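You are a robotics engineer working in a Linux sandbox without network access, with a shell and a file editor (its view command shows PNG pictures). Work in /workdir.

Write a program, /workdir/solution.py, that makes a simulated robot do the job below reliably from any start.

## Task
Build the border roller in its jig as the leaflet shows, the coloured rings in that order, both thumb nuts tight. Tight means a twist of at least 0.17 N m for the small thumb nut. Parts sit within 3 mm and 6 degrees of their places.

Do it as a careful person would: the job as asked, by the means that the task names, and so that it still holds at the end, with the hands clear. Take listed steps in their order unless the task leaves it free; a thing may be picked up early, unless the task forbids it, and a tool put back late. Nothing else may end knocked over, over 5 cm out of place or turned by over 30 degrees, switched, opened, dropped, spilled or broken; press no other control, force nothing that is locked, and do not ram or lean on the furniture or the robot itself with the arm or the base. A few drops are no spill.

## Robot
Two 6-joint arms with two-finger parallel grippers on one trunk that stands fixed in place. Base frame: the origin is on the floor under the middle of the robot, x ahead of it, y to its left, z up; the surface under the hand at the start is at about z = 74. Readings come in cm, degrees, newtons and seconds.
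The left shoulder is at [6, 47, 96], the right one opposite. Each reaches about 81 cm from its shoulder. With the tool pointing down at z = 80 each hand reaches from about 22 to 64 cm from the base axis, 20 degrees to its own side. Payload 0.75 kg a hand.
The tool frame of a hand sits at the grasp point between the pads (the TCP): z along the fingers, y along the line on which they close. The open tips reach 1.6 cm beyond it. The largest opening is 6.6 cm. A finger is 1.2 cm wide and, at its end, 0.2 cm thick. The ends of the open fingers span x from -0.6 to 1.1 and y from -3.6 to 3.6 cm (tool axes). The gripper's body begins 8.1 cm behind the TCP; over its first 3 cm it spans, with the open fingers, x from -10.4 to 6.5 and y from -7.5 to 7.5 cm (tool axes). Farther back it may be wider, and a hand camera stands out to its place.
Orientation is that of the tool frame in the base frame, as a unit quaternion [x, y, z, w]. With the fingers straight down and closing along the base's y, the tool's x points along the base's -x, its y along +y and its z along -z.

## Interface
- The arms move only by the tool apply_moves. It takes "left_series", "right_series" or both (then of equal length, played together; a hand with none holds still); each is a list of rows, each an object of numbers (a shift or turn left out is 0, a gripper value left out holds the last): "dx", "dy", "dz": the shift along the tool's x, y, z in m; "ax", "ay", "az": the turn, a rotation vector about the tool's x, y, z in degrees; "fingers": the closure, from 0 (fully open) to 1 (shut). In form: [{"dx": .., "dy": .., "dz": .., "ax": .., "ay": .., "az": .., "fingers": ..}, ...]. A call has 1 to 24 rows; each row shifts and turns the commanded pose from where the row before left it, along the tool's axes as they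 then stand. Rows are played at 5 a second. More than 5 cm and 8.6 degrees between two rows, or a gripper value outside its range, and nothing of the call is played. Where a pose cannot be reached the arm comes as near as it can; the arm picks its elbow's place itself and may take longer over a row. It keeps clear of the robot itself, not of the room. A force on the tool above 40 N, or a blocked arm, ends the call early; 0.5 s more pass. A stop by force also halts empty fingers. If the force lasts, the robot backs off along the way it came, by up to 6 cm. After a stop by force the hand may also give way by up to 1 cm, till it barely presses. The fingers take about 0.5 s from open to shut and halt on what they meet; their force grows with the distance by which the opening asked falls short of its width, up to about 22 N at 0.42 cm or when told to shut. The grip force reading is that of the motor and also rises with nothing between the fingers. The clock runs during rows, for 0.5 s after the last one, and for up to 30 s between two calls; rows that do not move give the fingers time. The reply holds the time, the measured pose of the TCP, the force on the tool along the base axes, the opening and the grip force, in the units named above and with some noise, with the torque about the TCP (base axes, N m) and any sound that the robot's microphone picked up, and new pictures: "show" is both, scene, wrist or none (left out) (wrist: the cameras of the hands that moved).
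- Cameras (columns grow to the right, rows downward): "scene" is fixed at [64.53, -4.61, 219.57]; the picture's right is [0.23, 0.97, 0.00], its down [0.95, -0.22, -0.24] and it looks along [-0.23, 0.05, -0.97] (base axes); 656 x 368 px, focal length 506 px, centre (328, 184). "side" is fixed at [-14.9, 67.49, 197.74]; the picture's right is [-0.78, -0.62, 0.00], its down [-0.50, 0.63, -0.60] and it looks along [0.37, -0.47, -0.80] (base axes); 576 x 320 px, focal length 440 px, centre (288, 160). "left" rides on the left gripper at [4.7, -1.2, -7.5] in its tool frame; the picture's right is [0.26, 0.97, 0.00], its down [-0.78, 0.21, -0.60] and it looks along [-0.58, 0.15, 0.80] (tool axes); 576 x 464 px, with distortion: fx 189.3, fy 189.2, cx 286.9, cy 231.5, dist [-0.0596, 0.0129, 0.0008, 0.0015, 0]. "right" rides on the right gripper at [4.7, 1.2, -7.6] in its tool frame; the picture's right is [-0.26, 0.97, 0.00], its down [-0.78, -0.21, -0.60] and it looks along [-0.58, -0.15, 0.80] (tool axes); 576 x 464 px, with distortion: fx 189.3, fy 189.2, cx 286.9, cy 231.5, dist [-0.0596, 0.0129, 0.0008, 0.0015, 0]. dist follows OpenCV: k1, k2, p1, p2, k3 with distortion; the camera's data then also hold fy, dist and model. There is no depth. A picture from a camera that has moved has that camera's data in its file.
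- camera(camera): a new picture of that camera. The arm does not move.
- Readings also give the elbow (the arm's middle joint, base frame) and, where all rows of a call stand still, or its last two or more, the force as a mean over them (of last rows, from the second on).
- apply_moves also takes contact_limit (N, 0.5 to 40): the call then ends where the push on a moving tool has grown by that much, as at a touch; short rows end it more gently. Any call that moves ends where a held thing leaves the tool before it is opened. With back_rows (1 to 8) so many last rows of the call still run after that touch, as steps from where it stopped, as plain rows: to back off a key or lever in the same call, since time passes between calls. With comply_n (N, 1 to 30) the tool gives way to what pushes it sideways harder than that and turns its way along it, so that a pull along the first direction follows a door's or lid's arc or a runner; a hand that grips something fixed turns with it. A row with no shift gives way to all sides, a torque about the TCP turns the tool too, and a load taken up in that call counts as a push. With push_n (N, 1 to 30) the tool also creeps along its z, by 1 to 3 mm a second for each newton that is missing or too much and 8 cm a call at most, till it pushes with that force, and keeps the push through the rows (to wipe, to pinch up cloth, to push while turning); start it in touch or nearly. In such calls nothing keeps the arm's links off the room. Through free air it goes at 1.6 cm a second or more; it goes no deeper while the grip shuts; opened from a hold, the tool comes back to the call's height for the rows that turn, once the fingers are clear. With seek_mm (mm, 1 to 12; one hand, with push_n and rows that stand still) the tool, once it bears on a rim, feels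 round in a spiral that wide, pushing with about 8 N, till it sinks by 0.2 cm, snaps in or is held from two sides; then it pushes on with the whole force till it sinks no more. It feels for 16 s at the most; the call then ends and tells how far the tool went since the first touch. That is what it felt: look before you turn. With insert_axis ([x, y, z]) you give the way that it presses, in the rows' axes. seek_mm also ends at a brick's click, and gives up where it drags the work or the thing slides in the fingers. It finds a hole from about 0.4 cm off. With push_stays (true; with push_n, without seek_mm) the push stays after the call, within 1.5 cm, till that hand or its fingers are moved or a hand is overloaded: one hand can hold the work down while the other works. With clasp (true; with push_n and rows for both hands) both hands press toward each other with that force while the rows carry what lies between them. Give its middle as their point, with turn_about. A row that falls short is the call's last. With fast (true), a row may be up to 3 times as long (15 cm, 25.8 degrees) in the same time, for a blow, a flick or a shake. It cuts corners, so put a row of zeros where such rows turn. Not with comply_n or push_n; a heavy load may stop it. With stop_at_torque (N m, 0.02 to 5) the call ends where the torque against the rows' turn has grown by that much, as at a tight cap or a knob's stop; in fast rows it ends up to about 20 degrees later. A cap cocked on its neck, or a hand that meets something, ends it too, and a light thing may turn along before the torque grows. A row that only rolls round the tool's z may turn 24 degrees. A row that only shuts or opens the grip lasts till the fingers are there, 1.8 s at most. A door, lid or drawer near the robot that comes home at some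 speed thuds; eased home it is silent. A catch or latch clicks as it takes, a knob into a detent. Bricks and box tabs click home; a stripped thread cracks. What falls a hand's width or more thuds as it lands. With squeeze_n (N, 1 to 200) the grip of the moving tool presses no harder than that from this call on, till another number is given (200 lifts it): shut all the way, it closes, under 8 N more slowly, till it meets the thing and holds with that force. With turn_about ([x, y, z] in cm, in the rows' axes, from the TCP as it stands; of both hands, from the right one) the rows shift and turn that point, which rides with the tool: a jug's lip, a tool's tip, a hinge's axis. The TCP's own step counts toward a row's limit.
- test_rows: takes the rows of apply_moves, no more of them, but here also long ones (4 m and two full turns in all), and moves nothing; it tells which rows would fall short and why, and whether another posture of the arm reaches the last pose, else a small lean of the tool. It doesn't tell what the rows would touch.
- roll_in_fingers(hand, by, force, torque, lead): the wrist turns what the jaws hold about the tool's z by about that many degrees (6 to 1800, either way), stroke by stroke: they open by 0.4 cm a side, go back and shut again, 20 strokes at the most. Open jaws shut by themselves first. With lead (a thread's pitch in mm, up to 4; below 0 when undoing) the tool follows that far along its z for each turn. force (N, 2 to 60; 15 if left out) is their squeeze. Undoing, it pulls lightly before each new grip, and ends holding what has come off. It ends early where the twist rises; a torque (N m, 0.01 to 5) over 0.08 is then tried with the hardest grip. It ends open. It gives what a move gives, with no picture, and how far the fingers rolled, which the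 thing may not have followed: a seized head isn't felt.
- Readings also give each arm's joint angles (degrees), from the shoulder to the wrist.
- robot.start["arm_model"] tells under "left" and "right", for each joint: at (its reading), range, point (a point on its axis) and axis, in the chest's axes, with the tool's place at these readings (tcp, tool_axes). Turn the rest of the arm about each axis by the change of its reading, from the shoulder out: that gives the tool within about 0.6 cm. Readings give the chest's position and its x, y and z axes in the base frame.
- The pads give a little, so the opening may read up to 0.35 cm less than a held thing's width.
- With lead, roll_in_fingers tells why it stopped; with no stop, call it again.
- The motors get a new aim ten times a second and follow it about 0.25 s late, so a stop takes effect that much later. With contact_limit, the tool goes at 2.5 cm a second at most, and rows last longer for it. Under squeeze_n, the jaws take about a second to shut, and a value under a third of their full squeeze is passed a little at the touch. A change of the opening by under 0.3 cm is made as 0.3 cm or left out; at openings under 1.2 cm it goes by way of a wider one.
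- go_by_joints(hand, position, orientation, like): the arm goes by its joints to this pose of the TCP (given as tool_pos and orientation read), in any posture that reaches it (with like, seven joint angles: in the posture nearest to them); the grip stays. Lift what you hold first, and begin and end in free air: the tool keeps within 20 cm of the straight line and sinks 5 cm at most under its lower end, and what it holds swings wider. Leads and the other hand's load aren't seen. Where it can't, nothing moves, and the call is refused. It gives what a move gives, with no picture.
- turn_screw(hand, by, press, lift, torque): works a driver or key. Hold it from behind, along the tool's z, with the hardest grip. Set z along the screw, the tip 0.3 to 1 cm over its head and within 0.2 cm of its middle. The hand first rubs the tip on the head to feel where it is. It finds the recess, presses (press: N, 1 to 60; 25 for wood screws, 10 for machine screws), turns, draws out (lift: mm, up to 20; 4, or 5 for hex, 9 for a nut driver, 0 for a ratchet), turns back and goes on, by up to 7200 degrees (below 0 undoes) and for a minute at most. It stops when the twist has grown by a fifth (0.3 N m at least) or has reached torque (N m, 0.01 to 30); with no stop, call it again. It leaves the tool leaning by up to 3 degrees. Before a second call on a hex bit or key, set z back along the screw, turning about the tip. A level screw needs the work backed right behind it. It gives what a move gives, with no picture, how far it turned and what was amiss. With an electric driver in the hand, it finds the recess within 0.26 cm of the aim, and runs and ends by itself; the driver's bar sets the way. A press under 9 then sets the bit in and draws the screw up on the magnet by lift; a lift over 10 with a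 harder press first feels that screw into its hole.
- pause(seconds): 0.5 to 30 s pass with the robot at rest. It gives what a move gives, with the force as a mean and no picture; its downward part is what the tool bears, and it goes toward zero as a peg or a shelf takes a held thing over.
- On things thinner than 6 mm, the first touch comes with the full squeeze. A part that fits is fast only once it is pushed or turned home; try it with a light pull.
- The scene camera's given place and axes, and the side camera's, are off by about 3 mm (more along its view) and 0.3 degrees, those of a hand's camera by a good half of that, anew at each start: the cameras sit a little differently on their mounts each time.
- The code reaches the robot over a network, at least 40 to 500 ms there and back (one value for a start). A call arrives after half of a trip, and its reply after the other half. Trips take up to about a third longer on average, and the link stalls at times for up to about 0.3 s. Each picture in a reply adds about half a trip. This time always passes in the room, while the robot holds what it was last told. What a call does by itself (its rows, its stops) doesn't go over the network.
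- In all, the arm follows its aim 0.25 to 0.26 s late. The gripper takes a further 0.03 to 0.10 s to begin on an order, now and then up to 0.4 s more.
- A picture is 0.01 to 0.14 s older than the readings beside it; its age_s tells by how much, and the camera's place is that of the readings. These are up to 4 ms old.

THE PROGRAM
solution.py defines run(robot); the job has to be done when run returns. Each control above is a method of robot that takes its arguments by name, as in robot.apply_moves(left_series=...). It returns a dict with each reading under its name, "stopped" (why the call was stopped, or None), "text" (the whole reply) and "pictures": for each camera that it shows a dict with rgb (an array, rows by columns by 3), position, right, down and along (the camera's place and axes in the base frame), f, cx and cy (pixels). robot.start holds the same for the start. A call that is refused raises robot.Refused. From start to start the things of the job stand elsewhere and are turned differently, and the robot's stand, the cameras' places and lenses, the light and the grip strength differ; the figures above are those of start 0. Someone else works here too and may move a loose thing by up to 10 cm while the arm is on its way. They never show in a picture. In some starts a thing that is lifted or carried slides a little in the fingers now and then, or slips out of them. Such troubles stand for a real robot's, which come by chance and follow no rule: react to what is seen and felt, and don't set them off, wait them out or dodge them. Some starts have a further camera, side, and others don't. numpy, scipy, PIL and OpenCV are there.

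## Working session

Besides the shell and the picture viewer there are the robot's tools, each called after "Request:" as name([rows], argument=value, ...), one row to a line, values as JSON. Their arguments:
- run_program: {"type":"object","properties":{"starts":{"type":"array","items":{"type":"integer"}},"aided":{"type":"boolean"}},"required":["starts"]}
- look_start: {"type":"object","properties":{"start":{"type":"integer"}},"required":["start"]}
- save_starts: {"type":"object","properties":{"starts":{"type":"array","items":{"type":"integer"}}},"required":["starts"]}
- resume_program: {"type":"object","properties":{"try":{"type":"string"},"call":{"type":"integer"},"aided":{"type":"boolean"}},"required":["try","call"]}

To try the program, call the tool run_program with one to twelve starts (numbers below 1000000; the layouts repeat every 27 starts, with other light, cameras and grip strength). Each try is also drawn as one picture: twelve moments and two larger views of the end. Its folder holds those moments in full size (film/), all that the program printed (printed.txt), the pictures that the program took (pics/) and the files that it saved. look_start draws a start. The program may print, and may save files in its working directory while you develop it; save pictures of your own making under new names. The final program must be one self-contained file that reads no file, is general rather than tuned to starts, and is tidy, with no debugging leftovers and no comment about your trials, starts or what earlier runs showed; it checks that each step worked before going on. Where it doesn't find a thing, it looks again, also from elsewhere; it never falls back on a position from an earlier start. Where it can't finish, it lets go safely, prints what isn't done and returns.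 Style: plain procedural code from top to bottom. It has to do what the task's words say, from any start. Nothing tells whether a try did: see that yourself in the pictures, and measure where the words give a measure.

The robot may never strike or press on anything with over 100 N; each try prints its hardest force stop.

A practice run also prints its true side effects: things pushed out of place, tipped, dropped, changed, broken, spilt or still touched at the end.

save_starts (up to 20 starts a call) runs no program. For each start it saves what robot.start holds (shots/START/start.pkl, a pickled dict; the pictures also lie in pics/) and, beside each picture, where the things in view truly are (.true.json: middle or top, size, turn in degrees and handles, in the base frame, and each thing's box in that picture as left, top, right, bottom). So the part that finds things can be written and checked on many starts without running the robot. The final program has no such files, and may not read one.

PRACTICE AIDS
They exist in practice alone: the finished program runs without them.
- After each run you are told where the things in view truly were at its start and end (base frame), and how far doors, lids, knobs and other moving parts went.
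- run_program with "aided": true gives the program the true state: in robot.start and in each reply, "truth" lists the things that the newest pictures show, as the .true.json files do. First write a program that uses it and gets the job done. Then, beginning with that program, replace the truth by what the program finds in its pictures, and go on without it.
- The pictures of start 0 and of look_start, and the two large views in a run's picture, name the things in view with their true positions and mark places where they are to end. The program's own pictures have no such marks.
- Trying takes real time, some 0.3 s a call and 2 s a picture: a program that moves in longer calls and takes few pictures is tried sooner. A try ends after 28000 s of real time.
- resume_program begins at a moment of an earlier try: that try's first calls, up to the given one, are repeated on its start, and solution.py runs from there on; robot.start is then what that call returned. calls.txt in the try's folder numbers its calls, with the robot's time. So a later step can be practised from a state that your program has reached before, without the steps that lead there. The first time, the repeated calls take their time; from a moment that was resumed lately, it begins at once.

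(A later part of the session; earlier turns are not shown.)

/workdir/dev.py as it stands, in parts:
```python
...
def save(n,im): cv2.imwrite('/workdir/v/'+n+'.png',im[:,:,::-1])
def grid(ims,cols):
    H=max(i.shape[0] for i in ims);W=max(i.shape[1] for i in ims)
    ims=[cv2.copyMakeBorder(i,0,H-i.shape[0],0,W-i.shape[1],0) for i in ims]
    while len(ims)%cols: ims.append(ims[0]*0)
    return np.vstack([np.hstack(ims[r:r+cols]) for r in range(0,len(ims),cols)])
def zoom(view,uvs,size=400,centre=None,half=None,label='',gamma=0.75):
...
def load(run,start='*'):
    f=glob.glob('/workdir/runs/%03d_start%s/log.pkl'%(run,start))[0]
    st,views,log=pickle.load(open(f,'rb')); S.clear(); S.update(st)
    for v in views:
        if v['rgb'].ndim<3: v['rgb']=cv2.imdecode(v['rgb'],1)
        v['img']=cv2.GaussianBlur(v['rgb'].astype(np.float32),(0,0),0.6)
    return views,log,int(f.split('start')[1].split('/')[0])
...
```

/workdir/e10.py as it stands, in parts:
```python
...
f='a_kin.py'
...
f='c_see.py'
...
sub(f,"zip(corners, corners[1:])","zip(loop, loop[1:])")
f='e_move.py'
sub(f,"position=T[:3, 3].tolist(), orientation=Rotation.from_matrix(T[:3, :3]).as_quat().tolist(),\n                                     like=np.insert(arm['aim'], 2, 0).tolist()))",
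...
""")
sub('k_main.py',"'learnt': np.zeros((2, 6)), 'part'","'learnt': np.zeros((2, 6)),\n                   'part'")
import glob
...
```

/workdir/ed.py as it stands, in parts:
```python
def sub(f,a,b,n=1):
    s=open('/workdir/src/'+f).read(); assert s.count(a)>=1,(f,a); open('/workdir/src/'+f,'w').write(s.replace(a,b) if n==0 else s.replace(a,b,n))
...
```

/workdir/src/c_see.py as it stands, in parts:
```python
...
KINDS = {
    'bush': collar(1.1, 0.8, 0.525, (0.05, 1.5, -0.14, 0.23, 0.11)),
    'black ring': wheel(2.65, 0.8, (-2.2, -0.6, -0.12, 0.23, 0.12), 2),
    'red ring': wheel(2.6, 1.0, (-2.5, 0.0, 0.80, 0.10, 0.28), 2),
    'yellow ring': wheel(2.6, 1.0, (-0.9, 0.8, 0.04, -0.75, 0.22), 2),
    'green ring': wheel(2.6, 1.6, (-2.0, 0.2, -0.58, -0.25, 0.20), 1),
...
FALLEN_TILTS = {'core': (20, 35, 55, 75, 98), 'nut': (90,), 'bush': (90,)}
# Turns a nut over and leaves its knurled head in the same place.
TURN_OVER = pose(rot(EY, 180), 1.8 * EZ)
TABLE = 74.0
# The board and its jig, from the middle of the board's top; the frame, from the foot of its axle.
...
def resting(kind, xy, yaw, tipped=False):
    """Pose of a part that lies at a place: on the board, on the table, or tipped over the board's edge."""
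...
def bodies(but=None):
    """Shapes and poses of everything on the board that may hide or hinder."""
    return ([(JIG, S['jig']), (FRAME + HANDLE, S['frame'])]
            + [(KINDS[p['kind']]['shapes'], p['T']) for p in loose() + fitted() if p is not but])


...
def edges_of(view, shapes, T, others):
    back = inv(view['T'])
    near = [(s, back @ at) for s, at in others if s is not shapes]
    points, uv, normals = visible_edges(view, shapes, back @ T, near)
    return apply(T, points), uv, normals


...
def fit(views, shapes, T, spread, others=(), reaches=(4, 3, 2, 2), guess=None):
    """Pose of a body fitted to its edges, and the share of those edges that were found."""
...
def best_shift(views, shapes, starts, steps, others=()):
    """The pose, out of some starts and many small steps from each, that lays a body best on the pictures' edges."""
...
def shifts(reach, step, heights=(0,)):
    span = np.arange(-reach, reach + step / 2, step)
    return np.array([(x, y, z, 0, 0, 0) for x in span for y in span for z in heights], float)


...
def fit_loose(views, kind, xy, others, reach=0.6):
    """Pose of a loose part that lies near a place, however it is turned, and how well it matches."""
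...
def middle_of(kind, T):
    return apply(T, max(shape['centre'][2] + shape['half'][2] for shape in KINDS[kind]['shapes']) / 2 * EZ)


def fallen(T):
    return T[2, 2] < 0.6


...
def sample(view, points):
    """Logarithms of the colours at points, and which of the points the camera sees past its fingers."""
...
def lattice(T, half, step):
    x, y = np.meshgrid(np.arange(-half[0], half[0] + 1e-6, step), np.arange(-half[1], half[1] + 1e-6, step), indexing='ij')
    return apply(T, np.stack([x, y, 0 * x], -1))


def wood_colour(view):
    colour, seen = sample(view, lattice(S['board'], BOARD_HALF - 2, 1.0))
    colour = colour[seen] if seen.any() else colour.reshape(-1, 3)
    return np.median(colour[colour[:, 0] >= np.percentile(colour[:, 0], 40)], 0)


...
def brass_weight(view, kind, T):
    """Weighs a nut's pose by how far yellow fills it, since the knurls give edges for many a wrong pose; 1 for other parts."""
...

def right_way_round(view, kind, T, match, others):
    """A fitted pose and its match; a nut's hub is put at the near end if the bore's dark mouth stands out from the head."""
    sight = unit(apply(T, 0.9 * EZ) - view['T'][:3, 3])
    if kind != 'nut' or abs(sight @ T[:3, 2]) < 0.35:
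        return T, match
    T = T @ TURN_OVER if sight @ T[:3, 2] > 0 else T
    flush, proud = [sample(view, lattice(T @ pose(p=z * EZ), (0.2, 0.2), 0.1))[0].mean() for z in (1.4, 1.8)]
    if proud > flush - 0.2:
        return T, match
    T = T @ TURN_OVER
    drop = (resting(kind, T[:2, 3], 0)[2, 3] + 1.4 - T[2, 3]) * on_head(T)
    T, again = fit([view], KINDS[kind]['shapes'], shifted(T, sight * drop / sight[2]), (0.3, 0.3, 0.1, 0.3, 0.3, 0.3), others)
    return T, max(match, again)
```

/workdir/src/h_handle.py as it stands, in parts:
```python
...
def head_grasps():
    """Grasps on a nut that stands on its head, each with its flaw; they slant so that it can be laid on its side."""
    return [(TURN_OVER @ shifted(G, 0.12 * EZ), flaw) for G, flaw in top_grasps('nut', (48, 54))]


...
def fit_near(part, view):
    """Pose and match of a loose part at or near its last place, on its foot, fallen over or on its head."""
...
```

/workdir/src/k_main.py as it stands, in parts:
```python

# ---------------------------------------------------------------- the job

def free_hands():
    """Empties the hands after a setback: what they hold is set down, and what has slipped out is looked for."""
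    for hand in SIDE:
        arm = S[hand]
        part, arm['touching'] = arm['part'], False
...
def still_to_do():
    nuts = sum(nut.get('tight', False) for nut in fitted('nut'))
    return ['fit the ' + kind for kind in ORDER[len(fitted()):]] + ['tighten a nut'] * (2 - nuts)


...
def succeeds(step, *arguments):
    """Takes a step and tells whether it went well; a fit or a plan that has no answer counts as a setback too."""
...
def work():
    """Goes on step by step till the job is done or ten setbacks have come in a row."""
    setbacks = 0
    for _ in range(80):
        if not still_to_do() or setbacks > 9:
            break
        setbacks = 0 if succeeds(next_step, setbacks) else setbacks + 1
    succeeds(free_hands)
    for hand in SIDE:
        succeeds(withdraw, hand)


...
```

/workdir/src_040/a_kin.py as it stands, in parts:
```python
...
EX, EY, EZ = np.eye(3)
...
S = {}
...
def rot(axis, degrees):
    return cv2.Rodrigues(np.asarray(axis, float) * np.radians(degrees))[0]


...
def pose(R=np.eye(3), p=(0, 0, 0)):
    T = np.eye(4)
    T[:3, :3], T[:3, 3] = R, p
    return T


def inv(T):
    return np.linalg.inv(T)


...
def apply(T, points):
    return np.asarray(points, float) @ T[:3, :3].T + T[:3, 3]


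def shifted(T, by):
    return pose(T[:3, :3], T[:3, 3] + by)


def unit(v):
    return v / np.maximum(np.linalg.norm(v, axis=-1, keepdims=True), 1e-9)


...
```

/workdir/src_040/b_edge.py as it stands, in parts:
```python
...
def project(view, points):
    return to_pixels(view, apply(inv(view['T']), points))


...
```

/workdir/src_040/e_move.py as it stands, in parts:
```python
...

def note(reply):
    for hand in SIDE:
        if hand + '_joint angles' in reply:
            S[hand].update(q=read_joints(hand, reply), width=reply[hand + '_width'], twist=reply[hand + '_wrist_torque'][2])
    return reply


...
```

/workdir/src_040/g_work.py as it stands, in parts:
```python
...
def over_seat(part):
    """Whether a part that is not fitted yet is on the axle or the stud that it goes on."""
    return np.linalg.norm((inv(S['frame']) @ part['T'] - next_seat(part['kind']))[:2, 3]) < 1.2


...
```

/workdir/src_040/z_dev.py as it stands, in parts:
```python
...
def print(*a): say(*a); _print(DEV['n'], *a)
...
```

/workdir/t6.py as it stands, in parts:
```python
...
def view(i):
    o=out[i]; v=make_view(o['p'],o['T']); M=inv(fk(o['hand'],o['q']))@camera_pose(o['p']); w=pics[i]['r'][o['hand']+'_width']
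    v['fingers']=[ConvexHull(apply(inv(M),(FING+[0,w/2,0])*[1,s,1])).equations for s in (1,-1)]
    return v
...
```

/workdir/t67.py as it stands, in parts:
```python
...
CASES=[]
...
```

```bash
cd /workdir; cat dev.py t67.py; cat > t71.py <<'E'
from dev import *
from t70 import CASES
sh=KINDS['nut']['shapes']
def cand(v,xy,head,others):
    T=resting('nut',xy,0)
    if head: T=shifted(T@TURN_OVER,-0.4*EZ)
    T=best_shift([v],sh,[T],shifts(0.8,0.1),others)
    T,m=fit([v],sh,T,(0.5,0.5,0.15,0.3,0.3,10),others,(3,2,2))
    z=0 if head else 1.4
    mouth=sample(v,lattice(T@pose(p=z*EZ),(0.2,0.2),0.1))[0].mean()-wood_colour(v).mean()
    return T,m,mouth,brass_weight(v,'nut',T)
def row(tag,v,p,xy,K=None):
    a,b=[cand(v,xy,h,bodies(p)) for h in (0,1)]
    ang=np.degrees(np.arccos(-unit(a[0][:3,3]+1.4*EZ-v['T'][:3,3])[2]))
    print(tag,'ang %2.0f'%ang,'d %4.1f'%np.linalg.norm(a[0][:3,3]-v['T'][:3,3]),' | '.join('m %.2f mouth %5.2f br %.2f'%c[1:]+(' off %.2f'%np.linalg.norm((c[0]-K)[:2,3]) if K is not None else '') for c in (a,b)),'  dm %5.2f dmouth %5.2f'%(b[1]-a[1],b[2]-a[2]))
for s,n,v,p,K in CASES:
    if abs(K[2,2])<0.9: continue
    S.clear(); S.update(v['S'])
    row('%s %3d %3d'%('HEAD' if K[2,2]<0 else 'up  ',s,n),v,p,K[:2,3]+[0.2,-0.2],K)
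for run,starts in ((39,(26,27,29,30,31,35,37,39,40,42,47,49)),):
  for s in starts:
    V,log,_=load(run,s)
    for v in V:
        S.clear(); S.update(v['S'])
        for p in S['parts']:
            if p['kind']!='nut' or p['state']!='loose' or fallen(p['T']) or over_seat(p): continue
            c=apply(inv(v['T']),p['T'][:3,3])
            if np.linalg.norm(c)<17 and np.hypot(*c[:2])/c[2]<0.7 and abs(v['width']-3.26)<0.4:
                row('up   %3d %3d'%(s,v['n']),v,p,p['T'][:2,3])
E
python t71.py
```

```text
import pickle,sys,json,glob,time
for _f in sorted(glob.glob('/workdir/src/[a-k]_*.py')): exec(compile(open(_f).read(),_f,'exec'))
from scipy.optimize import least_squares
np.set_printoptions(linewidth=200,suppress=True,precision=2,legacy='1.25')
def save(n,im): cv2.imwrite('/workdir/v/'+n+'.png',im[:,:,::-1])
def grid(ims,cols):
    H=max(i.shape[0] for i in ims);W=max(i.shape[1] for i in ims)
    ims=[cv2.copyMakeBorder(i,0,H-i.shape[0],0,W-i.shape[1],0) for i in ims]
    while len(ims)%cols: ims.append(ims[0]*0)
    return np.vstack([np.hstack(ims[r:r+cols]) for r in range(0,len(ims),cols)])
def zoom(view,uvs,size=400,centre=None,half=None,label='',gamma=0.75):
    if not isinstance(uvs,list): uvs=[uvs]
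    if centre is None or half is None: al=np.concatenate(uvs)
    if centre is None: centre=(al.min(0)+al.max(0))/2
    if half is None: half=max((al.max(0)-al.min(0)).max()/2+10,20)
    sc=size/2/half
    A=np.array([[sc,0,size/2-sc*centre[0]],[0,sc,size/2-sc*centre[1]]])
    im=cv2.warpAffine(view['rgb'],A,(size,size),flags=cv2.INTER_CUBIC)
    im=(255*(im/255.)**gamma).astype(np.uint8)
    for uv,col in zip(uvs,[(0,255,0),(255,0,255),(0,255,255),(255,255,0),(255,128,0)]*4):
        for u,v in uv@A[:,:2].T+A[:,2]:
            if abs(u)<3000 and abs(v)<3000: cv2.circle(im,(int(round(u)),int(round(v))),1,col,-1)
    cv2.putText(im,str(label),(3,13),0,0.45,(255,255,0),1)
    return im
def load(run,start='*'):
    f=glob.glob('/workdir/runs/%03d_start%s/log.pkl'%(run,start))[0]
    st,views,log=pickle.load(open(f,'rb')); S.clear(); S.update(st)
    for v in views:
        if v['rgb'].ndim<3: v['rgb']=cv2.imdecode(v['rgb'],1)
        v['img']=cv2.GaussianBlur(v['rgb'].astype(np.float32),(0,0),0.6)
    return views,log,int(f.split('start')[1].split('/')[0])
def truth(s): return json.load(open(f'/workdir/shots/{s%27}/pics/000_scene.true.json'))['things']
from dev import *
sh=KINDS['nut']['shapes']
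TRUE={41:([37.81,14.72,76.18],[0.54,0.84,0],(51,54,57,59,61,64,66)),28:([37.12,-5.55,76.2],[-0.7,0.71,0],(55,57,58,59,60,66,70,72,74,76,78,80,82)),
      36:([39.87,14.43,76.18],[0.54,0.84,0],(57,59,61,63,65,68,70)),43:([38.5,11.85,76.18],[0.88,0.48,0],(77,80,83,86,93,94))}
CASES=[]
for s,(mid,ax,ns) in TRUE.items():
    V,log,_=load(41,s)
    for n in ns:
        v=[v for v in V if v['n']==n][0]; S.clear(); S.update(v['S'])
        p=min([p for p in S['parts'] if p['kind']=='nut'],key=lambda p:np.linalg.norm(p['T'][:3,3]-mid))
        CASES.append((s,n,v,p,lying('nut',mid[:2],np.degrees(np.arctan2(ax[1],ax[0])),90)))
if __name__=='__main__':
  ims=[]
  for s,n,v,p,K in CASES:
        S.clear(); S.update(v['S']); o=bodies(p)
        K2=best_shift([v],sh,[K],shifts(1.0,0.1),o)
        T0,m0=fit([v],sh,K2,(0.5,0.5,0.2,6,6,8),o); _,b0=balanced([v],sh,T0,m0,o)
        T,m=fit_fallen([v],'nut',middle_of('nut',K)[:2],o,[])
        ray=unit(middle_of('nut',K)-v['T'][:3,3])
        print(s,n,'facing %.2f'%(-ray@K[:3,2]),'known %.2f %.2f ax %.2f off'%(m0,b0,T0[:3,2]@K[:3,2]),middle_of('nut',T0)-middle_of('nut',K),'free %.2f ax %.2f'%(m,T[:3,2]@K[:3,2]))
        c=project(v,middle_of('nut',K))
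        ims.append(zoom(v,[edges_of(v,sh,T0,o)[1],edges_of(v,sh,T,o)[1]],170,c,38,label='%d %d'%(s,n)))
  save('a',grid(ims,9))
HEAD 141  74 ang 13 d 15.5 m 0.42 mouth -0.89 br 0.99 off 0.08 | m 0.45 mouth -0.95 br 1.00 off 0.07   dm  0.02 dmouth -0.06
HEAD 141  76 ang 55 d 12.1 m 0.43 mouth -2.54 br 0.85 off 0.32 | m 0.42 mouth -2.57 br 1.00 off 0.12   dm -0.01 dmouth -0.03
HEAD 141  80 ang 28 d 14.0 m 0.26 mouth -1.45 br 0.97 off 0.47 | m 0.47 mouth -2.05 br 1.00 off 0.10   dm  0.21 dmouth -0.59
HEAD 141  83 ang 55 d 12.6 m 0.50 mouth -0.86 br 0.97 off 0.20 | m 0.43 mouth -2.69 br 0.92 off 0.07   dm -0.07 dmouth -1.83
HEAD 141  85 ang 63 d 11.2 m 0.52 mouth -1.29 br 1.00 off 0.17 | m 0.47 mouth -2.39 br 0.97 off 0.11   dm -0.05 dmouth -1.10
up   141 118 ang 11 d 15.5 m 0.54 mouth -0.86 br 1.00 off 0.00 | m 0.42 mouth -0.82 br 1.00 off 0.02   dm -0.12 dmouth  0.03
HEAD 128  68 ang 12 d 15.8 m 0.37 mouth -2.18 br 0.99 off 0.09 | m 0.38 mouth -2.27 br 1.00 off 0.05   dm  0.01 dmouth -0.09
HEAD 128  72 ang 55 d 12.5 m 0.43 mouth -1.19 br 1.00 off 0.08 | m 0.38 mouth -2.40 br 1.00 off 0.07   dm -0.04 dmouth -1.21
HEAD 128  78 ang 36 d 13.4 m 0.26 mouth -1.19 br 0.93 off 0.56 | m 0.44 mouth -2.08 br 1.00 off 0.24   dm  0.18 dmouth -0.88
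HEAD 128  84 ang 37 d 13.3 m 0.21 mouth -1.26 br 0.96 off 0.49 | m 0.42 mouth -2.06 br 1.00 off 0.21   dm  0.21 dmouth -0.80
HEAD 128  86 ang 56 d 12.4 m 0.44 mouth -1.34 br 1.00 off 0.09 | m 0.37 mouth -2.49 br 1.00 off 0.05   dm -0.07 dmouth -1.15
HEAD 128  88 ang 63 d 11.3 m 0.38 mouth -1.83 br 1.00 off 0.08 | m 0.38 mouth -2.51 br 1.00 off 0.03   dm  0.00 dmouth -0.69
up   128 118 ang 14 d 15.4 m 0.52 mouth -1.58 br 1.00 off 0.01 | m 0.37 mouth -1.46 br 1.00 off 0.02   dm -0.15 dmouth  0.13
HEAD 136  73 ang 50 d 12.0 m 0.35 mouth -1.21 br 1.00 off 0.60 | m 0.43 mouth -2.64 br 1.00 off 0.04   dm  0.08 dmouth -1.43
HEAD 136  77 ang 29 d 14.8 m 0.55 mouth -1.78 br 0.99 off 0.12 | m 0.50 mouth -2.70 br 0.99 off 0.12   dm -0.05 dmouth -0.92
HEAD 136  80 ang 55 d 11.5 m 0.31 mouth -1.28 br 0.98 off 0.81 | m 0.44 mouth -2.57 br 1.00 off 0.03   dm  0.13 dmouth -1.29
HEAD 136  82 ang 64 d 10.4 m 0.32 mouth -1.29 br 0.95 off 0.71 | m 0.40 mouth -2.52 br 0.99 off 0.02   dm  0.08 dmouth -1.23
HEAD 136  86 ang 35 d 14.9 m 0.48 mouth -1.42 br 0.99 off 0.19 | m 0.48 mouth -2.39 br 1.00 off 0.17   dm  0.00 dmouth -0.97
HEAD 136  89 ang 53 d 12.0 m 0.32 mouth -1.13 br 1.00 off 0.58 | m 0.46 mouth -2.46 br 1.00 off 0.04   dm  0.14 dmouth -1.34
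HEAD 136  91 ang 63 d 10.9 m 0.34 mouth -1.23 br 1.00 off 0.38 | m 0.41 mouth -2.65 br 0.98 off 0.04   dm  0.07 dmouth -1.42
up   136 128 ang 52 d 12.4 m 0.65 mouth -2.68 br 1.00 off 0.03 | m 0.41 mouth -1.14 br 0.97 off 0.06   dm -0.23 dmouth  1.54
HEAD 143  72 ang 55 d 12.6 m 0.55 mouth -0.25 br 1.00 off 0.17 | m 0.43 mouth -1.89 br 1.00 off 0.07   dm -0.12 dmouth -1.64
HEAD 143  78 ang 36 d 14.1 m 0.49 mouth -1.04 br 1.00 off 0.17 | m 0.48 mouth -2.28 br 1.00 off 0.14   dm -0.01 dmouth -1.24
HEAD 143  79 ang 54 d 13.0 m 0.53 mouth -0.29 br 1.00 off 0.20 | m 0.45 mouth -1.88 br 1.00 off 0.07   dm -0.08 dmouth -1.58
HEAD 143  81 ang 62 d 11.3 m 0.59 mouth -0.96 br 1.00 off 0.12 | m 0.51 mouth -1.76 br 1.00 off 0.10   dm -0.07 dmouth -0.80
up   143 130 ang 50 d 12.9 m 0.74 mouth -2.52 br 0.98 off 0.03 | m 0.45 mouth -0.98 br 0.98 off 0.08   dm -0.29 dmouth  1.54
up    26  37 ang 32 d 16.0 m 0.48 mouth -2.31 br 1.00 | m 0.32 mouth -1.80 br 1.00   dm -0.16 dmouth  0.51
up    26  42 ang 67 d 16.4 m 0.60 mouth -1.20 br 1.00 | m 0.43 mouth -0.38 br 0.91   dm -0.16 dmouth  0.82
up    26 485 ang 42 d 13.8 m 0.57 mouth -1.82 br 1.00 | m 0.34 mouth -1.01 br 1.00   dm -0.22 dmouth  0.80
up    26 487 ang 50 d 11.7 m 0.57 mouth -2.07 br 1.00 | m 0.34 mouth -0.85 br 1.00   dm -0.23 dmouth  1.21
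up    26 669 ang 42 d 13.7 m 0.55 mouth -2.26 br 1.00 | m 0.32 mouth -1.38 br 1.00   dm -0.23 dmouth  0.89
up    26 671 ang 49 d 11.7 m 0.60 mouth -2.52 br 0.98 | m 0.35 mouth -1.14 br 0.95   dm -0.25 dmouth  1.38
up    27  21 ang 54 d 16.4 m 0.71 mouth -1.81 br 1.00 | m 0.38 mouth -0.78 br 1.00   dm -0.33 dmouth  1.03
up    27  23 ang 63 d 14.7 m 0.61 mouth -1.82 br 0.98 | m 0.50 mouth -1.31 br 0.92   dm -0.12 dmouth  0.51
up    27 324 ang 49 d 16.0 m 0.00 mouth -3.96 br 0.02 | m 0.00 mouth -3.96 br 0.02   dm  0.00 dmouth  0.00
up    27 326 ang 60 d 14.1 m 0.00 mouth -3.99 br 0.02 | m 0.00 mouth -3.99 br 0.02   dm  0.00 dmouth  0.00
up    27 382 ang 41 d 13.7 m 0.61 mouth -2.21 br 1.00 | m 0.38 mouth -1.33 br 1.00   dm -0.23 dmouth  0.88
up    27 384 ang 49 d 11.9 m 0.60 mouth -2.47 br 1.00 | m 0.38 mouth -1.04 br 1.00   dm -0.22 dmouth  1.43
up    27 516 ang 37 d 15.1 m 0.64 mouth -2.40 br 1.00 | m 0.43 mouth -1.50 br 1.00   dm -0.22 dmouth  0.90
up    27 518 ang 48 d 12.1 m 0.72 mouth -2.54 br 0.98 | m 0.40 mouth -0.91 br 0.98   dm -0.32 dmouth  1.63
up    29 389 ang 41 d 13.9 m 0.60 mouth -2.61 br 0.98 | m 0.35 mouth -1.76 br 0.97   dm -0.24 dmouth  0.85
up    29 391 ang 49 d 11.6 m 0.58 mouth -2.90 br 0.96 | m 0.34 mouth -1.54 br 0.90   dm -0.24 dmouth  1.36
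up    29 391 ang 36 d  9.6 m 0.00 mouth -3.67 br 0.02 | m 0.00 mouth -3.67 br 0.02   dm  0.00 dmouth  0.00
up    29 549 ang 38 d 14.9 m 0.71 mouth -1.81 br 1.00 | m 0.47 mouth -0.56 br 0.97   dm -0.24 dmouth  1.25
up    29 551 ang 49 d 11.9 m 0.72 mouth -2.03 br 1.00 | m 0.45 mouth -0.13 br 1.00   dm -0.28 dmouth  1.90
up    30 512 ang 39 d 13.9 m 0.66 mouth -2.48 br 0.98 | m 0.43 mouth -1.29 br 0.97   dm -0.23 dmouth  1.19
up    30 514 ang 48 d 11.8 m 0.66 mouth -2.34 br 1.00 | m 0.40 mouth -0.74 br 0.97   dm -0.26 dmouth  1.61
up    30 692 ang 49 d 13.0 m 0.69 mouth -2.01 br 1.00 | m 0.40 mouth -0.45 br 1.00   dm -0.28 dmouth  1.56
up    30 694 ang 55 d 11.7 m 0.71 mouth -1.96 br 1.00 | m 0.46 mouth -0.36 br 1.00   dm -0.25 dmouth  1.61
up    31 377 ang 70 d 16.0 m 0.00 mouth -3.71 br 0.02 | m 0.00 mouth -3.71 br 0.02   dm  0.00 dmouth  0.00
up    31 422 ang 53 d 16.1 m 0.59 mouth -2.05 br 0.99 | m 0.47 mouth -0.88 br 0.98   dm -0.12 dmouth  1.17
up    31 454 ang 37 d 15.0 m 0.67 mouth -2.76 br 0.99 | m 0.45 mouth -1.65 br 0.97   dm -0.22 dmouth  1.10
up    31 456 ang 48 d 12.0 m 0.66 mouth -2.91 br 0.96 | m 0.36 mouth -1.19 br 0.93   dm -0.29 dmouth  1.72
up    31 644 ang 49 d 13.5 m 0.71 mouth -2.64 br 1.00 | m 0.41 mouth -0.92 br 1.00   dm -0.30 dmouth  1.72
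up    31 646 ang 57 d 11.8 m 0.74 mouth -2.16 br 1.00 | m 0.46 mouth -0.56 br 0.99   dm -0.28 dmouth  1.60
up    35  24 ang 48 d 14.4 m 0.00 mouth -1.55 br 0.02 | m 0.00 mouth -1.55 br 0.02   dm  0.00 dmouth  0.00
up    35 387 ang 61 d 14.9 m 0.00 mouth -2.79 br 0.02 | m 0.00 mouth -2.79 br 0.02   dm  0.00 dmouth  0.00
up    35 441 ang 39 d 14.9 m 0.61 mouth -2.33 br 1.00 | m 0.39 mouth -1.37 br 1.00   dm -0.22 dmouth  0.96
up    35 443 ang 49 d 12.0 m 0.62 mouth -2.67 br 1.00 | m 0.38 mouth -1.12 br 1.00   dm -0.25 dmouth  1.54
up    35 637 ang 50 d 13.3 m 0.68 mouth -2.16 br 1.00 | m 0.44 mouth -0.97 br 1.00   dm -0.24 dmouth  1.19
up    35 639 ang 59 d 11.7 m 0.71 mouth -2.03 br 1.00 | m 0.46 mouth -0.69 br 0.99   dm -0.25 dmouth  1.34
up    37  72 ang 75 d 10.9 m 0.67 mouth -0.81 br 1.00 | m 0.29 mouth  0.22 br 1.00   dm -0.38 dmouth  1.03
up    37 394 ang 45 d 12.3 m 0.00 mouth -3.82 br 0.02 | m 0.00 mouth -3.82 br 0.02   dm  0.00 dmouth  0.00
up    37 396 ang 57 d 10.3 m 0.00 mouth -3.75 br 0.02 | m 0.00 mouth -3.75 br 0.02   dm  0.00 dmouth  0.00
up    37 472 ang 41 d 14.0 m 0.61 mouth -2.10 br 1.00 | m 0.38 mouth -1.26 br 1.00   dm -0.24 dmouth  0.85
up    37 474 ang 49 d 12.0 m 0.62 mouth -2.62 br 0.99 | m 0.39 mouth -1.08 br 0.97   dm -0.23 dmouth  1.54
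up    37 604 ang 39 d 14.2 m 0.72 mouth -2.66 br 1.00 | m 0.46 mouth -1.75 br 1.00   dm -0.27 dmouth  0.91
up    37 606 ang 48 d 12.0 m 0.63 mouth -2.60 br 0.97 | m 0.38 mouth -1.17 br 0.92   dm -0.25 dmouth  1.43
up    39  21 ang 53 d 16.3 m 0.65 mouth -1.74 br 1.00 | m 0.54 mouth -0.92 br 0.98   dm -0.11 dmouth  0.82
up    39  23 ang 62 d 14.4 m 0.49 mouth -1.26 br 0.27 | m 0.25 mouth -1.26 br 0.46   dm -0.24 dmouth  0.00
up    39 407 ang 36 d 16.0 m 0.58 mouth -1.71 br 1.00 | m 0.33 mouth -1.09 br 1.00   dm -0.24 dmouth  0.61
up    39 408 ang 54 d 16.1 m 0.64 mouth -1.73 br 1.00 | m 0.52 mouth -0.68 br 0.98   dm -0.11 dmouth  1.05
up    39 410 ang 65 d 15.5 m 0.00 mouth -1.40 br 0.02 | m 0.00 mouth -1.40 br 0.02   dm  0.00 dmouth -0.00
up    39 500 ang 36 d 14.9 m 0.68 mouth -1.58 br 1.00 | m 0.43 mouth -0.93 br 1.00   dm -0.25 dmouth  0.65
up    39 502 ang 49 d 11.5 m 0.70 mouth -2.06 br 1.00 | m 0.43 mouth -0.75 br 1.00   dm -0.27 dmouth  1.31
up    39 662 ang 42 d 13.9 m 0.65 mouth -2.37 br 1.00 | m 0.39 mouth -1.39 br 1.00   dm -0.26 dmouth  0.98
up    39 664 ang 49 d 11.9 m 0.67 mouth -2.90 br 0.98 | m 0.40 mouth -1.29 br 0.92   dm -0.27 dmouth  1.61
up    40 382 ang 43 d 13.5 m 0.59 mouth -2.31 br 1.00 | m 0.35 mouth -1.24 br 1.00   dm -0.24 dmouth  1.06
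up    40 384 ang 47 d 12.0 m 0.60 mouth -2.47 br 1.00 | m 0.36 mouth -1.13 br 1.00   dm -0.24 dmouth  1.34
up    40 524 ang 38 d 13.5 m 0.69 mouth -2.15 br 1.00 | m 0.45 mouth -1.13 br 0.98   dm -0.25 dmouth  1.02
up    40 526 ang 45 d 12.3 m 0.71 mouth -2.45 br 0.94 | m 0.41 mouth -0.96 br 0.90   dm -0.30 dmouth  1.49
up    42 434 ang 54 d 15.1 m 0.00 mouth -3.46 br 0.02 | m 0.00 mouth -3.46 br 0.02   dm  0.00 dmouth  0.00
up    42 434 ang 42 d 13.7 m 0.69 mouth -2.27 br 0.99 | m 0.41 mouth -1.11 br 0.98   dm -0.28 dmouth  1.15
up    42 436 ang 61 d 14.0 m 0.00 mouth -3.54 br 0.02 | m 0.00 mouth -3.54 br 0.02   dm  0.00 dmouth  0.00
up    42 436 ang 49 d 12.1 m 0.68 mouth -2.67 br 0.98 | m 0.42 mouth -0.86 br 0.93   dm -0.26 dmouth  1.81
up    42 609 ang 41 d 14.0 m 0.58 mouth -2.04 br 1.00 | m 0.35 mouth -1.29 br 1.00   dm -0.23 dmouth  0.75
up    42 611 ang 49 d 12.2 m 0.63 mouth -2.65 br 0.96 | m 0.35 mouth -1.30 br 0.90   dm -0.28 dmouth  1.34
up    47 439 ang 64 d 15.9 m 0.00 mouth -1.83 br 0.02 | m 0.00 mouth -1.83 br 0.02   dm  0.00 dmouth  0.00
up    47 535 ang 39 d 14.0 m 0.67 mouth -2.57 br 1.00 | m 0.40 mouth -1.54 br 1.00   dm -0.27 dmouth  1.03
up    47 537 ang 47 d 11.9 m 0.64 mouth -2.82 br 0.97 | m 0.36 mouth -1.19 br 0.93   dm -0.28 dmouth  1.62
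up    47 698 ang 39 d 14.0 m 0.65 mouth -2.38 br 1.00 | m 0.39 mouth -1.54 br 1.00   dm -0.26 dmouth  0.84
up    47 700 ang 47 d 12.2 m 0.66 mouth -2.88 br 0.95 | m 0.37 mouth -1.64 br 0.92   dm -0.30 dmouth  1.24
up    49 430 ang 38 d 16.9 m 0.00 mouth -3.87 br 0.02 | m 0.00 mouth -3.87 br 0.02   dm  0.00 dmouth  0.00
up    49 433 ang 41 d 14.0 m 0.68 mouth -2.56 br 0.98 | m 0.42 mouth -1.43 br 0.98   dm -0.26 dmouth  1.13
up    49 435 ang 48 d 12.1 m 0.63 mouth -2.43 br 1.00 | m 0.35 mouth -0.89 br 0.99   dm -0.27 dmouth  1.53
up    49 607 ang 51 d 13.0 m 0.71 mouth -2.06 br 1.00 | m 0.44 mouth -0.41 br 1.00   dm -0.26 dmouth  1.65
up    49 609 ang 57 d 11.9 m 0.74 mouth -2.04 br 1.00 | m 0.47 mouth -0.37 br 1.00   dm -0.26 dmouth  1.66
```

```bash
cd /workdir; cp -r src src_043pre; cat > /tmp/e.py <<'E'
import re
s=open('/workdir/src/c_see.py').read()
i=s.index('def right_way_round')
s=s[:i]+'''def right_way_round(view, kind, T, match, others):
    """A fitted pose and its match; a nut is fitted both ways round, and its edges and the bore's dark mouth tell which is right."""
    facing = unit(view['T'][:3, 3] - T[:3, 3]) @ T[:3, 2]
    if kind != 'nut' or abs(facing) < 0.35:
        return T, match
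    shapes, tilt = KINDS[kind]['shapes'], 3.0 if fallen(T) else 0.3
    start = best_shift([view], shapes, [T @ END_FOR_END], shifts(1.0, 0.1), others)
    fits = [(T, match), fit([view], shapes, start, (0.5, 0.5, 0.15, tilt, tilt, tilt), others, (3, 2, 2))]
    (head, head_match), (hub, hub_match) = fits if facing > 0 else fits[::-1]
    flush, proud = [sample(view, lattice(mouth, (0.2, 0.2), 0.1))[0].mean() for mouth in (head @ END_FOR_END, hub)]
    return hub if hub_match + (flush - proud) / 4 > head_match - 0.06 else head, max(head_match, hub_match)
'''
s=s.replace('''# Turns a nut over and leaves its knurled head in the same place.
TURN_OVER = pose(rot(EY, 180), 1.8 * EZ)
''','''# Turns a nut over, so that hub and knurled head change ends.
END_FOR_END = pose(rot(EY, 180), 1.4 * EZ)
''')
open('/workdir/src/c_see.py','w').write(s)
s=open('/workdir/src/h_handle.py').read()
s=s.replace("(TURN_OVER @ shifted(G, 0.12 * EZ), flaw)","(END_FOR_END @ shifted(G, -0.28 * EZ), flaw)")
open('/workdir/src/h_handle.py','w').write(s)
s=open('/workdir/src/x_flip.py').read()
s="TURN_OVER = pose(rot(EY, 180), 1.8 * EZ)\n"+s
open('/workdir/src/x_flip.py','w').write(s)
E
python /tmp/e.py; python t70.py 0.6 v
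```

```text
141 74 -1 -0.97    0.46 ax  1.00 off 0.30 |    0.46 ax  1.00 off 0.30
141 76 -1 -0.61    0.43 ax  1.00 off 0.18 |    0.43 ax  1.00 off 0.18
141 80 -1 -0.88    0.46 ax  1.00 off 0.13 |    0.48 ax  1.00 off 0.20
141 83 -1 -0.60    0.50 ax  1.00 off 0.04 |    0.41 ax  1.00 off 0.07
141 85 -1 -0.49    0.52 ax  1.00 off 0.06 | XX 0.32 ax -1.00 off 1.14
141 99  0 -0.17 XX 0.39 ax -0.00 off 0.63 | XX 0.39 ax -0.00 off 0.62
128 68 -1 -0.98    0.41 ax  1.00 off 0.25 |    0.41 ax  1.00 off 0.29
128 72 -1 -0.59    0.43 ax  1.00 off 0.13 |    0.38 ax  1.00 off 0.06
128 78 -1 -0.81    0.43 ax  1.00 off 0.22 |    0.46 ax  1.00 off 0.38
128 84 -1 -0.81    0.42 ax  1.00 off 0.20 |    0.43 ax  1.00 off 0.32
128 86 -1 -0.58    0.44 ax  1.00 off 0.12 |    0.37 ax  1.00 off 0.07
128 88 -1 -0.48    0.38 ax  1.00 off 0.10 |    0.38 ax  1.00 off 0.10
136 73 -1 -0.66    0.43 ax  1.00 off 0.05 |    0.52 ax  1.00 off 0.13
136 77 -1 -0.88    0.55 ax  1.00 off 0.21 |    0.51 ax  1.00 off 0.14
136 80 -1 -0.60    0.44 ax  1.00 off 0.03 |    0.44 ax  1.00 off 0.04
136 82 -1 -0.47    0.40 ax  1.00 off 0.02 |    0.40 ax  1.00 off 0.02
136 86 -1 -0.82    0.48 ax  1.00 off 0.30 |    0.48 ax  1.00 off 0.19
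136 89 -1 -0.61    0.45 ax  1.00 off 0.02 |    0.54 ax  1.00 off 0.04
136 91 -1 -0.48    0.40 ax  1.00 off 0.09 |    0.40 ax  1.00 off 0.11
143 72 -1 -0.60    0.55 ax  1.00 off 0.03 |    0.54 ax  1.00 off 0.04
143 78 -1 -0.82    0.49 ax  1.00 off 0.23 |    0.49 ax  1.00 off 0.23
143 79 -1 -0.61    0.53 ax  1.00 off 0.02 |    0.53 ax  1.00 off 0.02
143 81 -1 -0.49    0.59 ax  1.00 off 0.07 |    0.59 ax  1.00 off 0.07
143 95  0 -0.19 XX 0.49 ax -0.02 off 0.29 | XX 0.35 ax -0.00 off 0.86
bad [2, 19] 81 head match 0.4524181462029979 0.3181371636833215
```

```bash
cd /workdir; cat > t72.py <<'E'
from dev import *
bad=0;cnt=0
for run in (39,33):
  for s in sorted(int(f.split('start')[1]) for f in glob.glob('runs/%03d_*'%run)):
    V,log,_=load(run,s); row=[]
    for v in V:
        S.clear(); S.update(v['S'])
        for p in S['parts']:
            if p['kind']!='nut' or p['state']!='loose' or fallen(p['T']) or over_seat(p): continue
            c=apply(inv(v['T']),p['T'][:3,3])
            if np.linalg.norm(c)<17 and np.hypot(*c[:2])/c[2]<0.7 and (abs(v['width']-3.26)<0.4):
                T0,m0=fit_loose([v],'nut',p['T'][:2,3],bodies(p),0.8)
                if m0<0.1: continue
                T,m=fit_near(p,v); cnt+=1
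                ok=T[2,2]>0.99 and np.linalg.norm((T-T0)[:3,3])<0.1
                bad+=not ok
                row.append('%d:%.2f%s'%(v['n'],m,'' if ok else ' XX %.2f'%T[2,2]))
    print(run,s,' '.join(row))
print(bad,cnt)
E
python t72.py
```

```text
39 26 37:0.48 42:0.60 485:0.57 487:0.57 669:0.55 671:0.60
39 27 21:0.71 23:0.61 382:0.61 384:0.60 516:0.64 518:0.72
39 29 389:0.60 391:0.59 549:0.71 551:0.72
39 30 512:0.66 514:0.66 692:0.69 694:0.72
39 31 422:0.59 454:0.67 456:0.66 644:0.71 646:0.74
39 35 441:0.61 443:0.62 637:0.68 639:0.71
39 37 72:0.68 XX -1.00 472:0.61 474:0.62 604:0.72 606:0.63
39 39 21:0.65 23:0.49 407:0.58 408:0.64 500:0.68 502:0.71 662:0.65 664:0.68
39 40 382:0.59 384:0.60 524:0.70 526:0.71
39 42 434:0.70 436:0.68 609:0.59 611:0.63
39 47 535:0.66 537:0.64 698:0.65 700:0.66
39 49 433:0.68 435:0.63 607:0.71 609:0.74
33 0 21:0.62 23:0.57
33 5 378:0.65 380:0.66 549:0.63 551:0.68
33 6 386:0.67 388:0.66 521:0.67 523:0.66
33 7 404:0.69 406:0.67 543:0.69 545:0.73
33 16 85:0.75 100:0.69 388:0.59 390:0.63 540:0.70 542:0.75
33 17 448:0.65 450:0.67 578:0.65 580:0.60
33 18 380:0.67 382:0.70 511:0.64 513:0.69
33 19 481:0.60 483:0.63 611:0.67 628:0.61 630:0.63
33 21 523:0.72 525:0.66 666:0.75 668:0.72
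33 23 23:0.11 XX -1.00 475:0.62 477:0.64 626:0.62 628:0.68
33 24 459:0.65 461:0.71 610:0.68 612:0.69
33 25 21:0.55 XX -1.00 105:0.64 412:0.72 414:0.68 560:0.59 562:0.64
3 110
```

```bash
cd /workdir; cat > t73.py <<'E'
from dev import *
ims=[]
for run,s,n in ((39,37,72),(33,25,21),(33,23,23)):
    V,log,_=load(run,s); v=[v for v in V if v['n']==n][0]
    S.clear(); S.update(v['S'])
    for p in S['parts']:
        if p['kind']!='nut' or p['state']!='loose': continue
        c=apply(inv(v['T']),p['T'][:3,3])
        if np.linalg.norm(c)<17 and np.hypot(*c[:2])/c[2]<0.7:
            o=bodies(p); sh=KINDS['nut']['shapes']
            T0,m0=fit_loose([v],'nut',p['T'][:2,3],o,0.8)
            st=best_shift([v], sh, [T0 @ END_FOR_END], shifts(1.0, 0.1), o)
            T1,m1=fit([v], sh, st, (0.5, 0.5, 0.15, .3, .3, .3), o, (3, 2, 2))
            print(run,s,n,m0,m1,[sample(v, lattice(mouth, (0.2, 0.2), 0.1))[0].mean() for mouth in (T0 @ END_FOR_END, T1)],unit(v['T'][:3,3]-T0[:3,3])[2],T0[:3,3],T1[:3,3])
            ims.append(zoom(v,[edges_of(v,sh,T0,o)[1],edges_of(v,sh,T1,o)[1]],330,project(v,middle_of('nut',T0)),45))
save('a',grid(ims,3))
E
python t73.py
```

```text
39 37 72 0.674129802474568 0.5008304867100994 [3.5345511, 2.908946] 0.3770170844244384 [56.57  3.92 75.03] [56.57  3.89 76.82]
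33 25 21 0.4479282662632644 0.5589760893536055 [4.0824223, 3.7295554] 0.651165217294174 [32.66 -3.99 74.95] [32.43 -4.8  76.37]
33 23 23 0.11424214146289777 0.0 [3.941385, 2.7330248] 0.4627390233889117 [33.47 -4.47 74.92] [34.37 -4.97 76.32]
```

View /workdir/v/a.png

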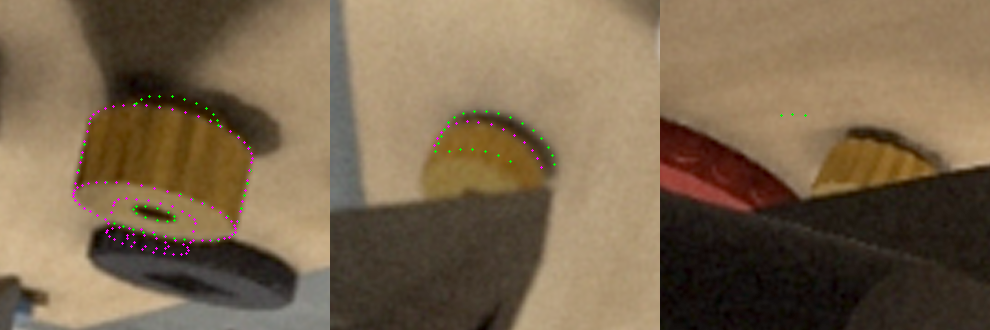

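```bash
cd /workdir; cat > /tmp/e.py <<'E'
s=open('/workdir/src/c_see.py').read()
i=s.index('def right_way_round')
s=s[:i]+'''def right_way_round(view, kind, T, match, others):
    """A fitted pose and its match; a nut is fitted both ways round, and its edges and the bore's dark mouth tell which is right."""
    facing = unit(view['T'][:3, 3] - middle_of(kind, T)) @ T[:3, 2]
    if kind != 'nut' or abs(facing) < 0.38 or not sample(view, lattice(T @ END_FOR_END, (0.3, 0.3), 0.3))[1].all():
        return T, match
    shapes, tilt = KINDS[kind]['shapes'], 3.0 if fallen(T) else 0.3
    start = best_shift([view], shapes, [T @ END_FOR_END], shifts(1.0, 0.1), others)
    fits = [(T, match), fit([view], shapes, start, (0.5, 0.5, 0.15, tilt, tilt, tilt), others, (3, 2, 2))]
    (head, head_match), (hub, hub_match) = fits if facing > 0 else fits[::-1]
    flush, proud = [sample(view, lattice(mouth, (0.2, 0.2), 0.1))[0].mean() for mouth in (head @ END_FOR_END, hub)]
    return hub if hub_match + (flush - proud) / 4 > head_match - 0.06 else head, max(head_match, hub_match)
'''
open('/workdir/src/c_see.py','w').write(s)
E
python /tmp/e.py; python t70.py 0.6 v | grep -E "XX|bad"; python t72.py | grep -E "XX|^[0-9]+ [0-9]+$"; awk 'length>132' src/[a-k]_*.py
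python - <<'E'
import pickle,glob
for run in (39,33):
  for f in sorted(glob.glob('/workdir/runs/%03d_*/dev.txt'%run)):
    L=[l.split() for l in open(f) if ' CP ' in l]
    t=[float(l[1]) for l in L]; last=float(open(f).read().strip().split('\n')[-1].split()[1])
    t.append(last)
    print(f.split('/')[-2],len(L),'total',last,'longest step',max(b-a for a,b in zip(t,t[1:])), [int(b-a) for a,b in zip(t,t[1:])][-5:])
E
```

```text
141 85 -1 -0.49    0.52 ax  1.00 off 0.06 | XX 0.32 ax -1.00 off 1.14
141 99  0 -0.17 XX 0.39 ax -0.00 off 0.63 | XX 0.39 ax -0.00 off 0.62
143 95  0 -0.19 XX 0.49 ax -0.02 off 0.29 | XX 0.35 ax -0.00 off 0.86
bad [2, 19] 81 head match 0.4524181462029979 0.3181371636833215
0 110
039_start26 16 total 1632.0 longest step 325.0 [35, 62, 325, 48, 317]
039_start27 16 total 1379.0 longest step 301.0 [34, 42, 285, 36, 301]
039_start29 16 total 1632.0 longest step 373.0 [41, 46, 331, 46, 373]
039_start30 27 total 2517.0 longest step 320.0 [140, 115, 121, 129, 152]
039_start31 18 total 1742.0 longest step 363.0 [90, 54, 363, 40, 321]
039_start35 17 total 1553.0 longest step 320.0 [31, 64, 320, 44, 283]
039_start37 19 total 1668.0 longest step 314.0 [41, 42, 314, 47, 295]
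039_start39 16 total 1668.0 longest step 339.0 [42, 46, 325, 40, 339]
039_start40 17 total 1351.0 longest step 288.0 [38, 44, 288, 38, 287]
039_start42 16 total 1538.0 longest step 320.0 [48, 43, 317, 74, 320]
039_start47 18 total 1982.0 longest step 359.0 [99, 45, 349, 58, 359]
039_start49 17 total 1689.0 longest step 377.0 [94, 35, 351, 42, 377]
033_start0 11 total 1746.0 longest step 185.0 [177, 178, 175, 177, 185]
033_start16 17 total 1735.0 longest step 367.0 [56, 66, 367, 45, 361]
033_start17 17 total 1531.0 longest step 303.0 [37, 35, 296, 52, 303]
033_start18 17 total 1420.0 longest step 316.0 [50, 39, 291, 48, 316]
033_start19 17 total 1859.0 longest step 351.0 [46, 47, 316, 96, 351]
033_start21 17 total 1643.0 longest step 305.0 [60, 47, 287, 39, 305]
033_start23 17 total 1630.0 longest step 331.0 [39, 54, 297, 42, 331]
033_start24 18 total 1628.0 longest step 314.0 [52, 64, 314, 50, 310]
033_start25 18 total 1652.0 longest step 330.0 [40, 54, 319, 53, 330]
033_start5 19 total 1578.0 longest step 328.0 [310, 21, 64, 50, 328]
033_start6 16 total 1397.0 longest step 299.0 [47, 33, 297, 43, 299]
033_start7 17 total 1535.0 longest step 331.0 [50, 38, 311, 55, 331]
```

```bash
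cd /workdir; cat > /tmp/e.py <<'E'
import sys; sys.path.insert(0,'/workdir')
from ed import sub
sub('e_move.py','''def note(reply):
    for hand''','''def note(reply):
    S['clock'] = reply['clock']
    for hand''')
sub('k_main.py','''    """Goes on step by step till the job is done or ten setbacks have come in a row."""
    setbacks = 0
    for _ in range(80):
        if not still_to_do() or setbacks > 9:
            break
        setbacks = 0 if succeeds(next_step, setbacks) else setbacks + 1
''','''    """Goes on step by step till the job is done or no step has gone well for a long while."""
    setbacks, went_well = 0, S['clock']
    for _ in range(120):
        if not still_to_do() or S['clock'] > went_well + PATIENCE:
            break
        setbacks, went_well = (0, S['clock']) if succeeds(next_step, setbacks) else (setbacks + 1, went_well)
''')
sub('k_main.py','''# ---------------------------------------------------------------- the job

''','''# ---------------------------------------------------------------- the job

PATIENCE = 1500.0


''')
E
python /tmp/e.py; diff src/k_main.py src_040/k_main.py; python - <<'E'
import pickle
st,v,log=pickle.load(open('/workdir/runs/042_start41/log.pkl','rb'))
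print({(n, 'clock' in r) for _,n,_,r in log})
print('clock' in pickle.load(open('/workdir/shots/0/start.pkl','rb')))
E
./build.sh src/x_flip.py
```

```text
5,7d4
< PATIENCE = 1500.0
< 
< 
74,77c71,74
<     """Goes on step by step till the job is done or no step has gone well for a long while."""
<     setbacks, went_well = 0, S['clock']
<     for _ in range(120):
<         if not still_to_do() or S['clock'] > went_well + PATIENCE:
---
>     """Goes on step by step till the job is done or ten setbacks have come in a row."""
>     setbacks = 0
>     for _ in range(80):
>         if not still_to_do() or setbacks > 9:
79c76
<         setbacks, went_well = (0, S['clock']) if succeeds(next_step, setbacks) else (setbacks + 1, went_well)
---
>         setbacks = 0 if succeeds(next_step, setbacks) else setbacks + 1
{('go_by_joints', True), ('apply_moves', True), ('camera', False)}
True
```

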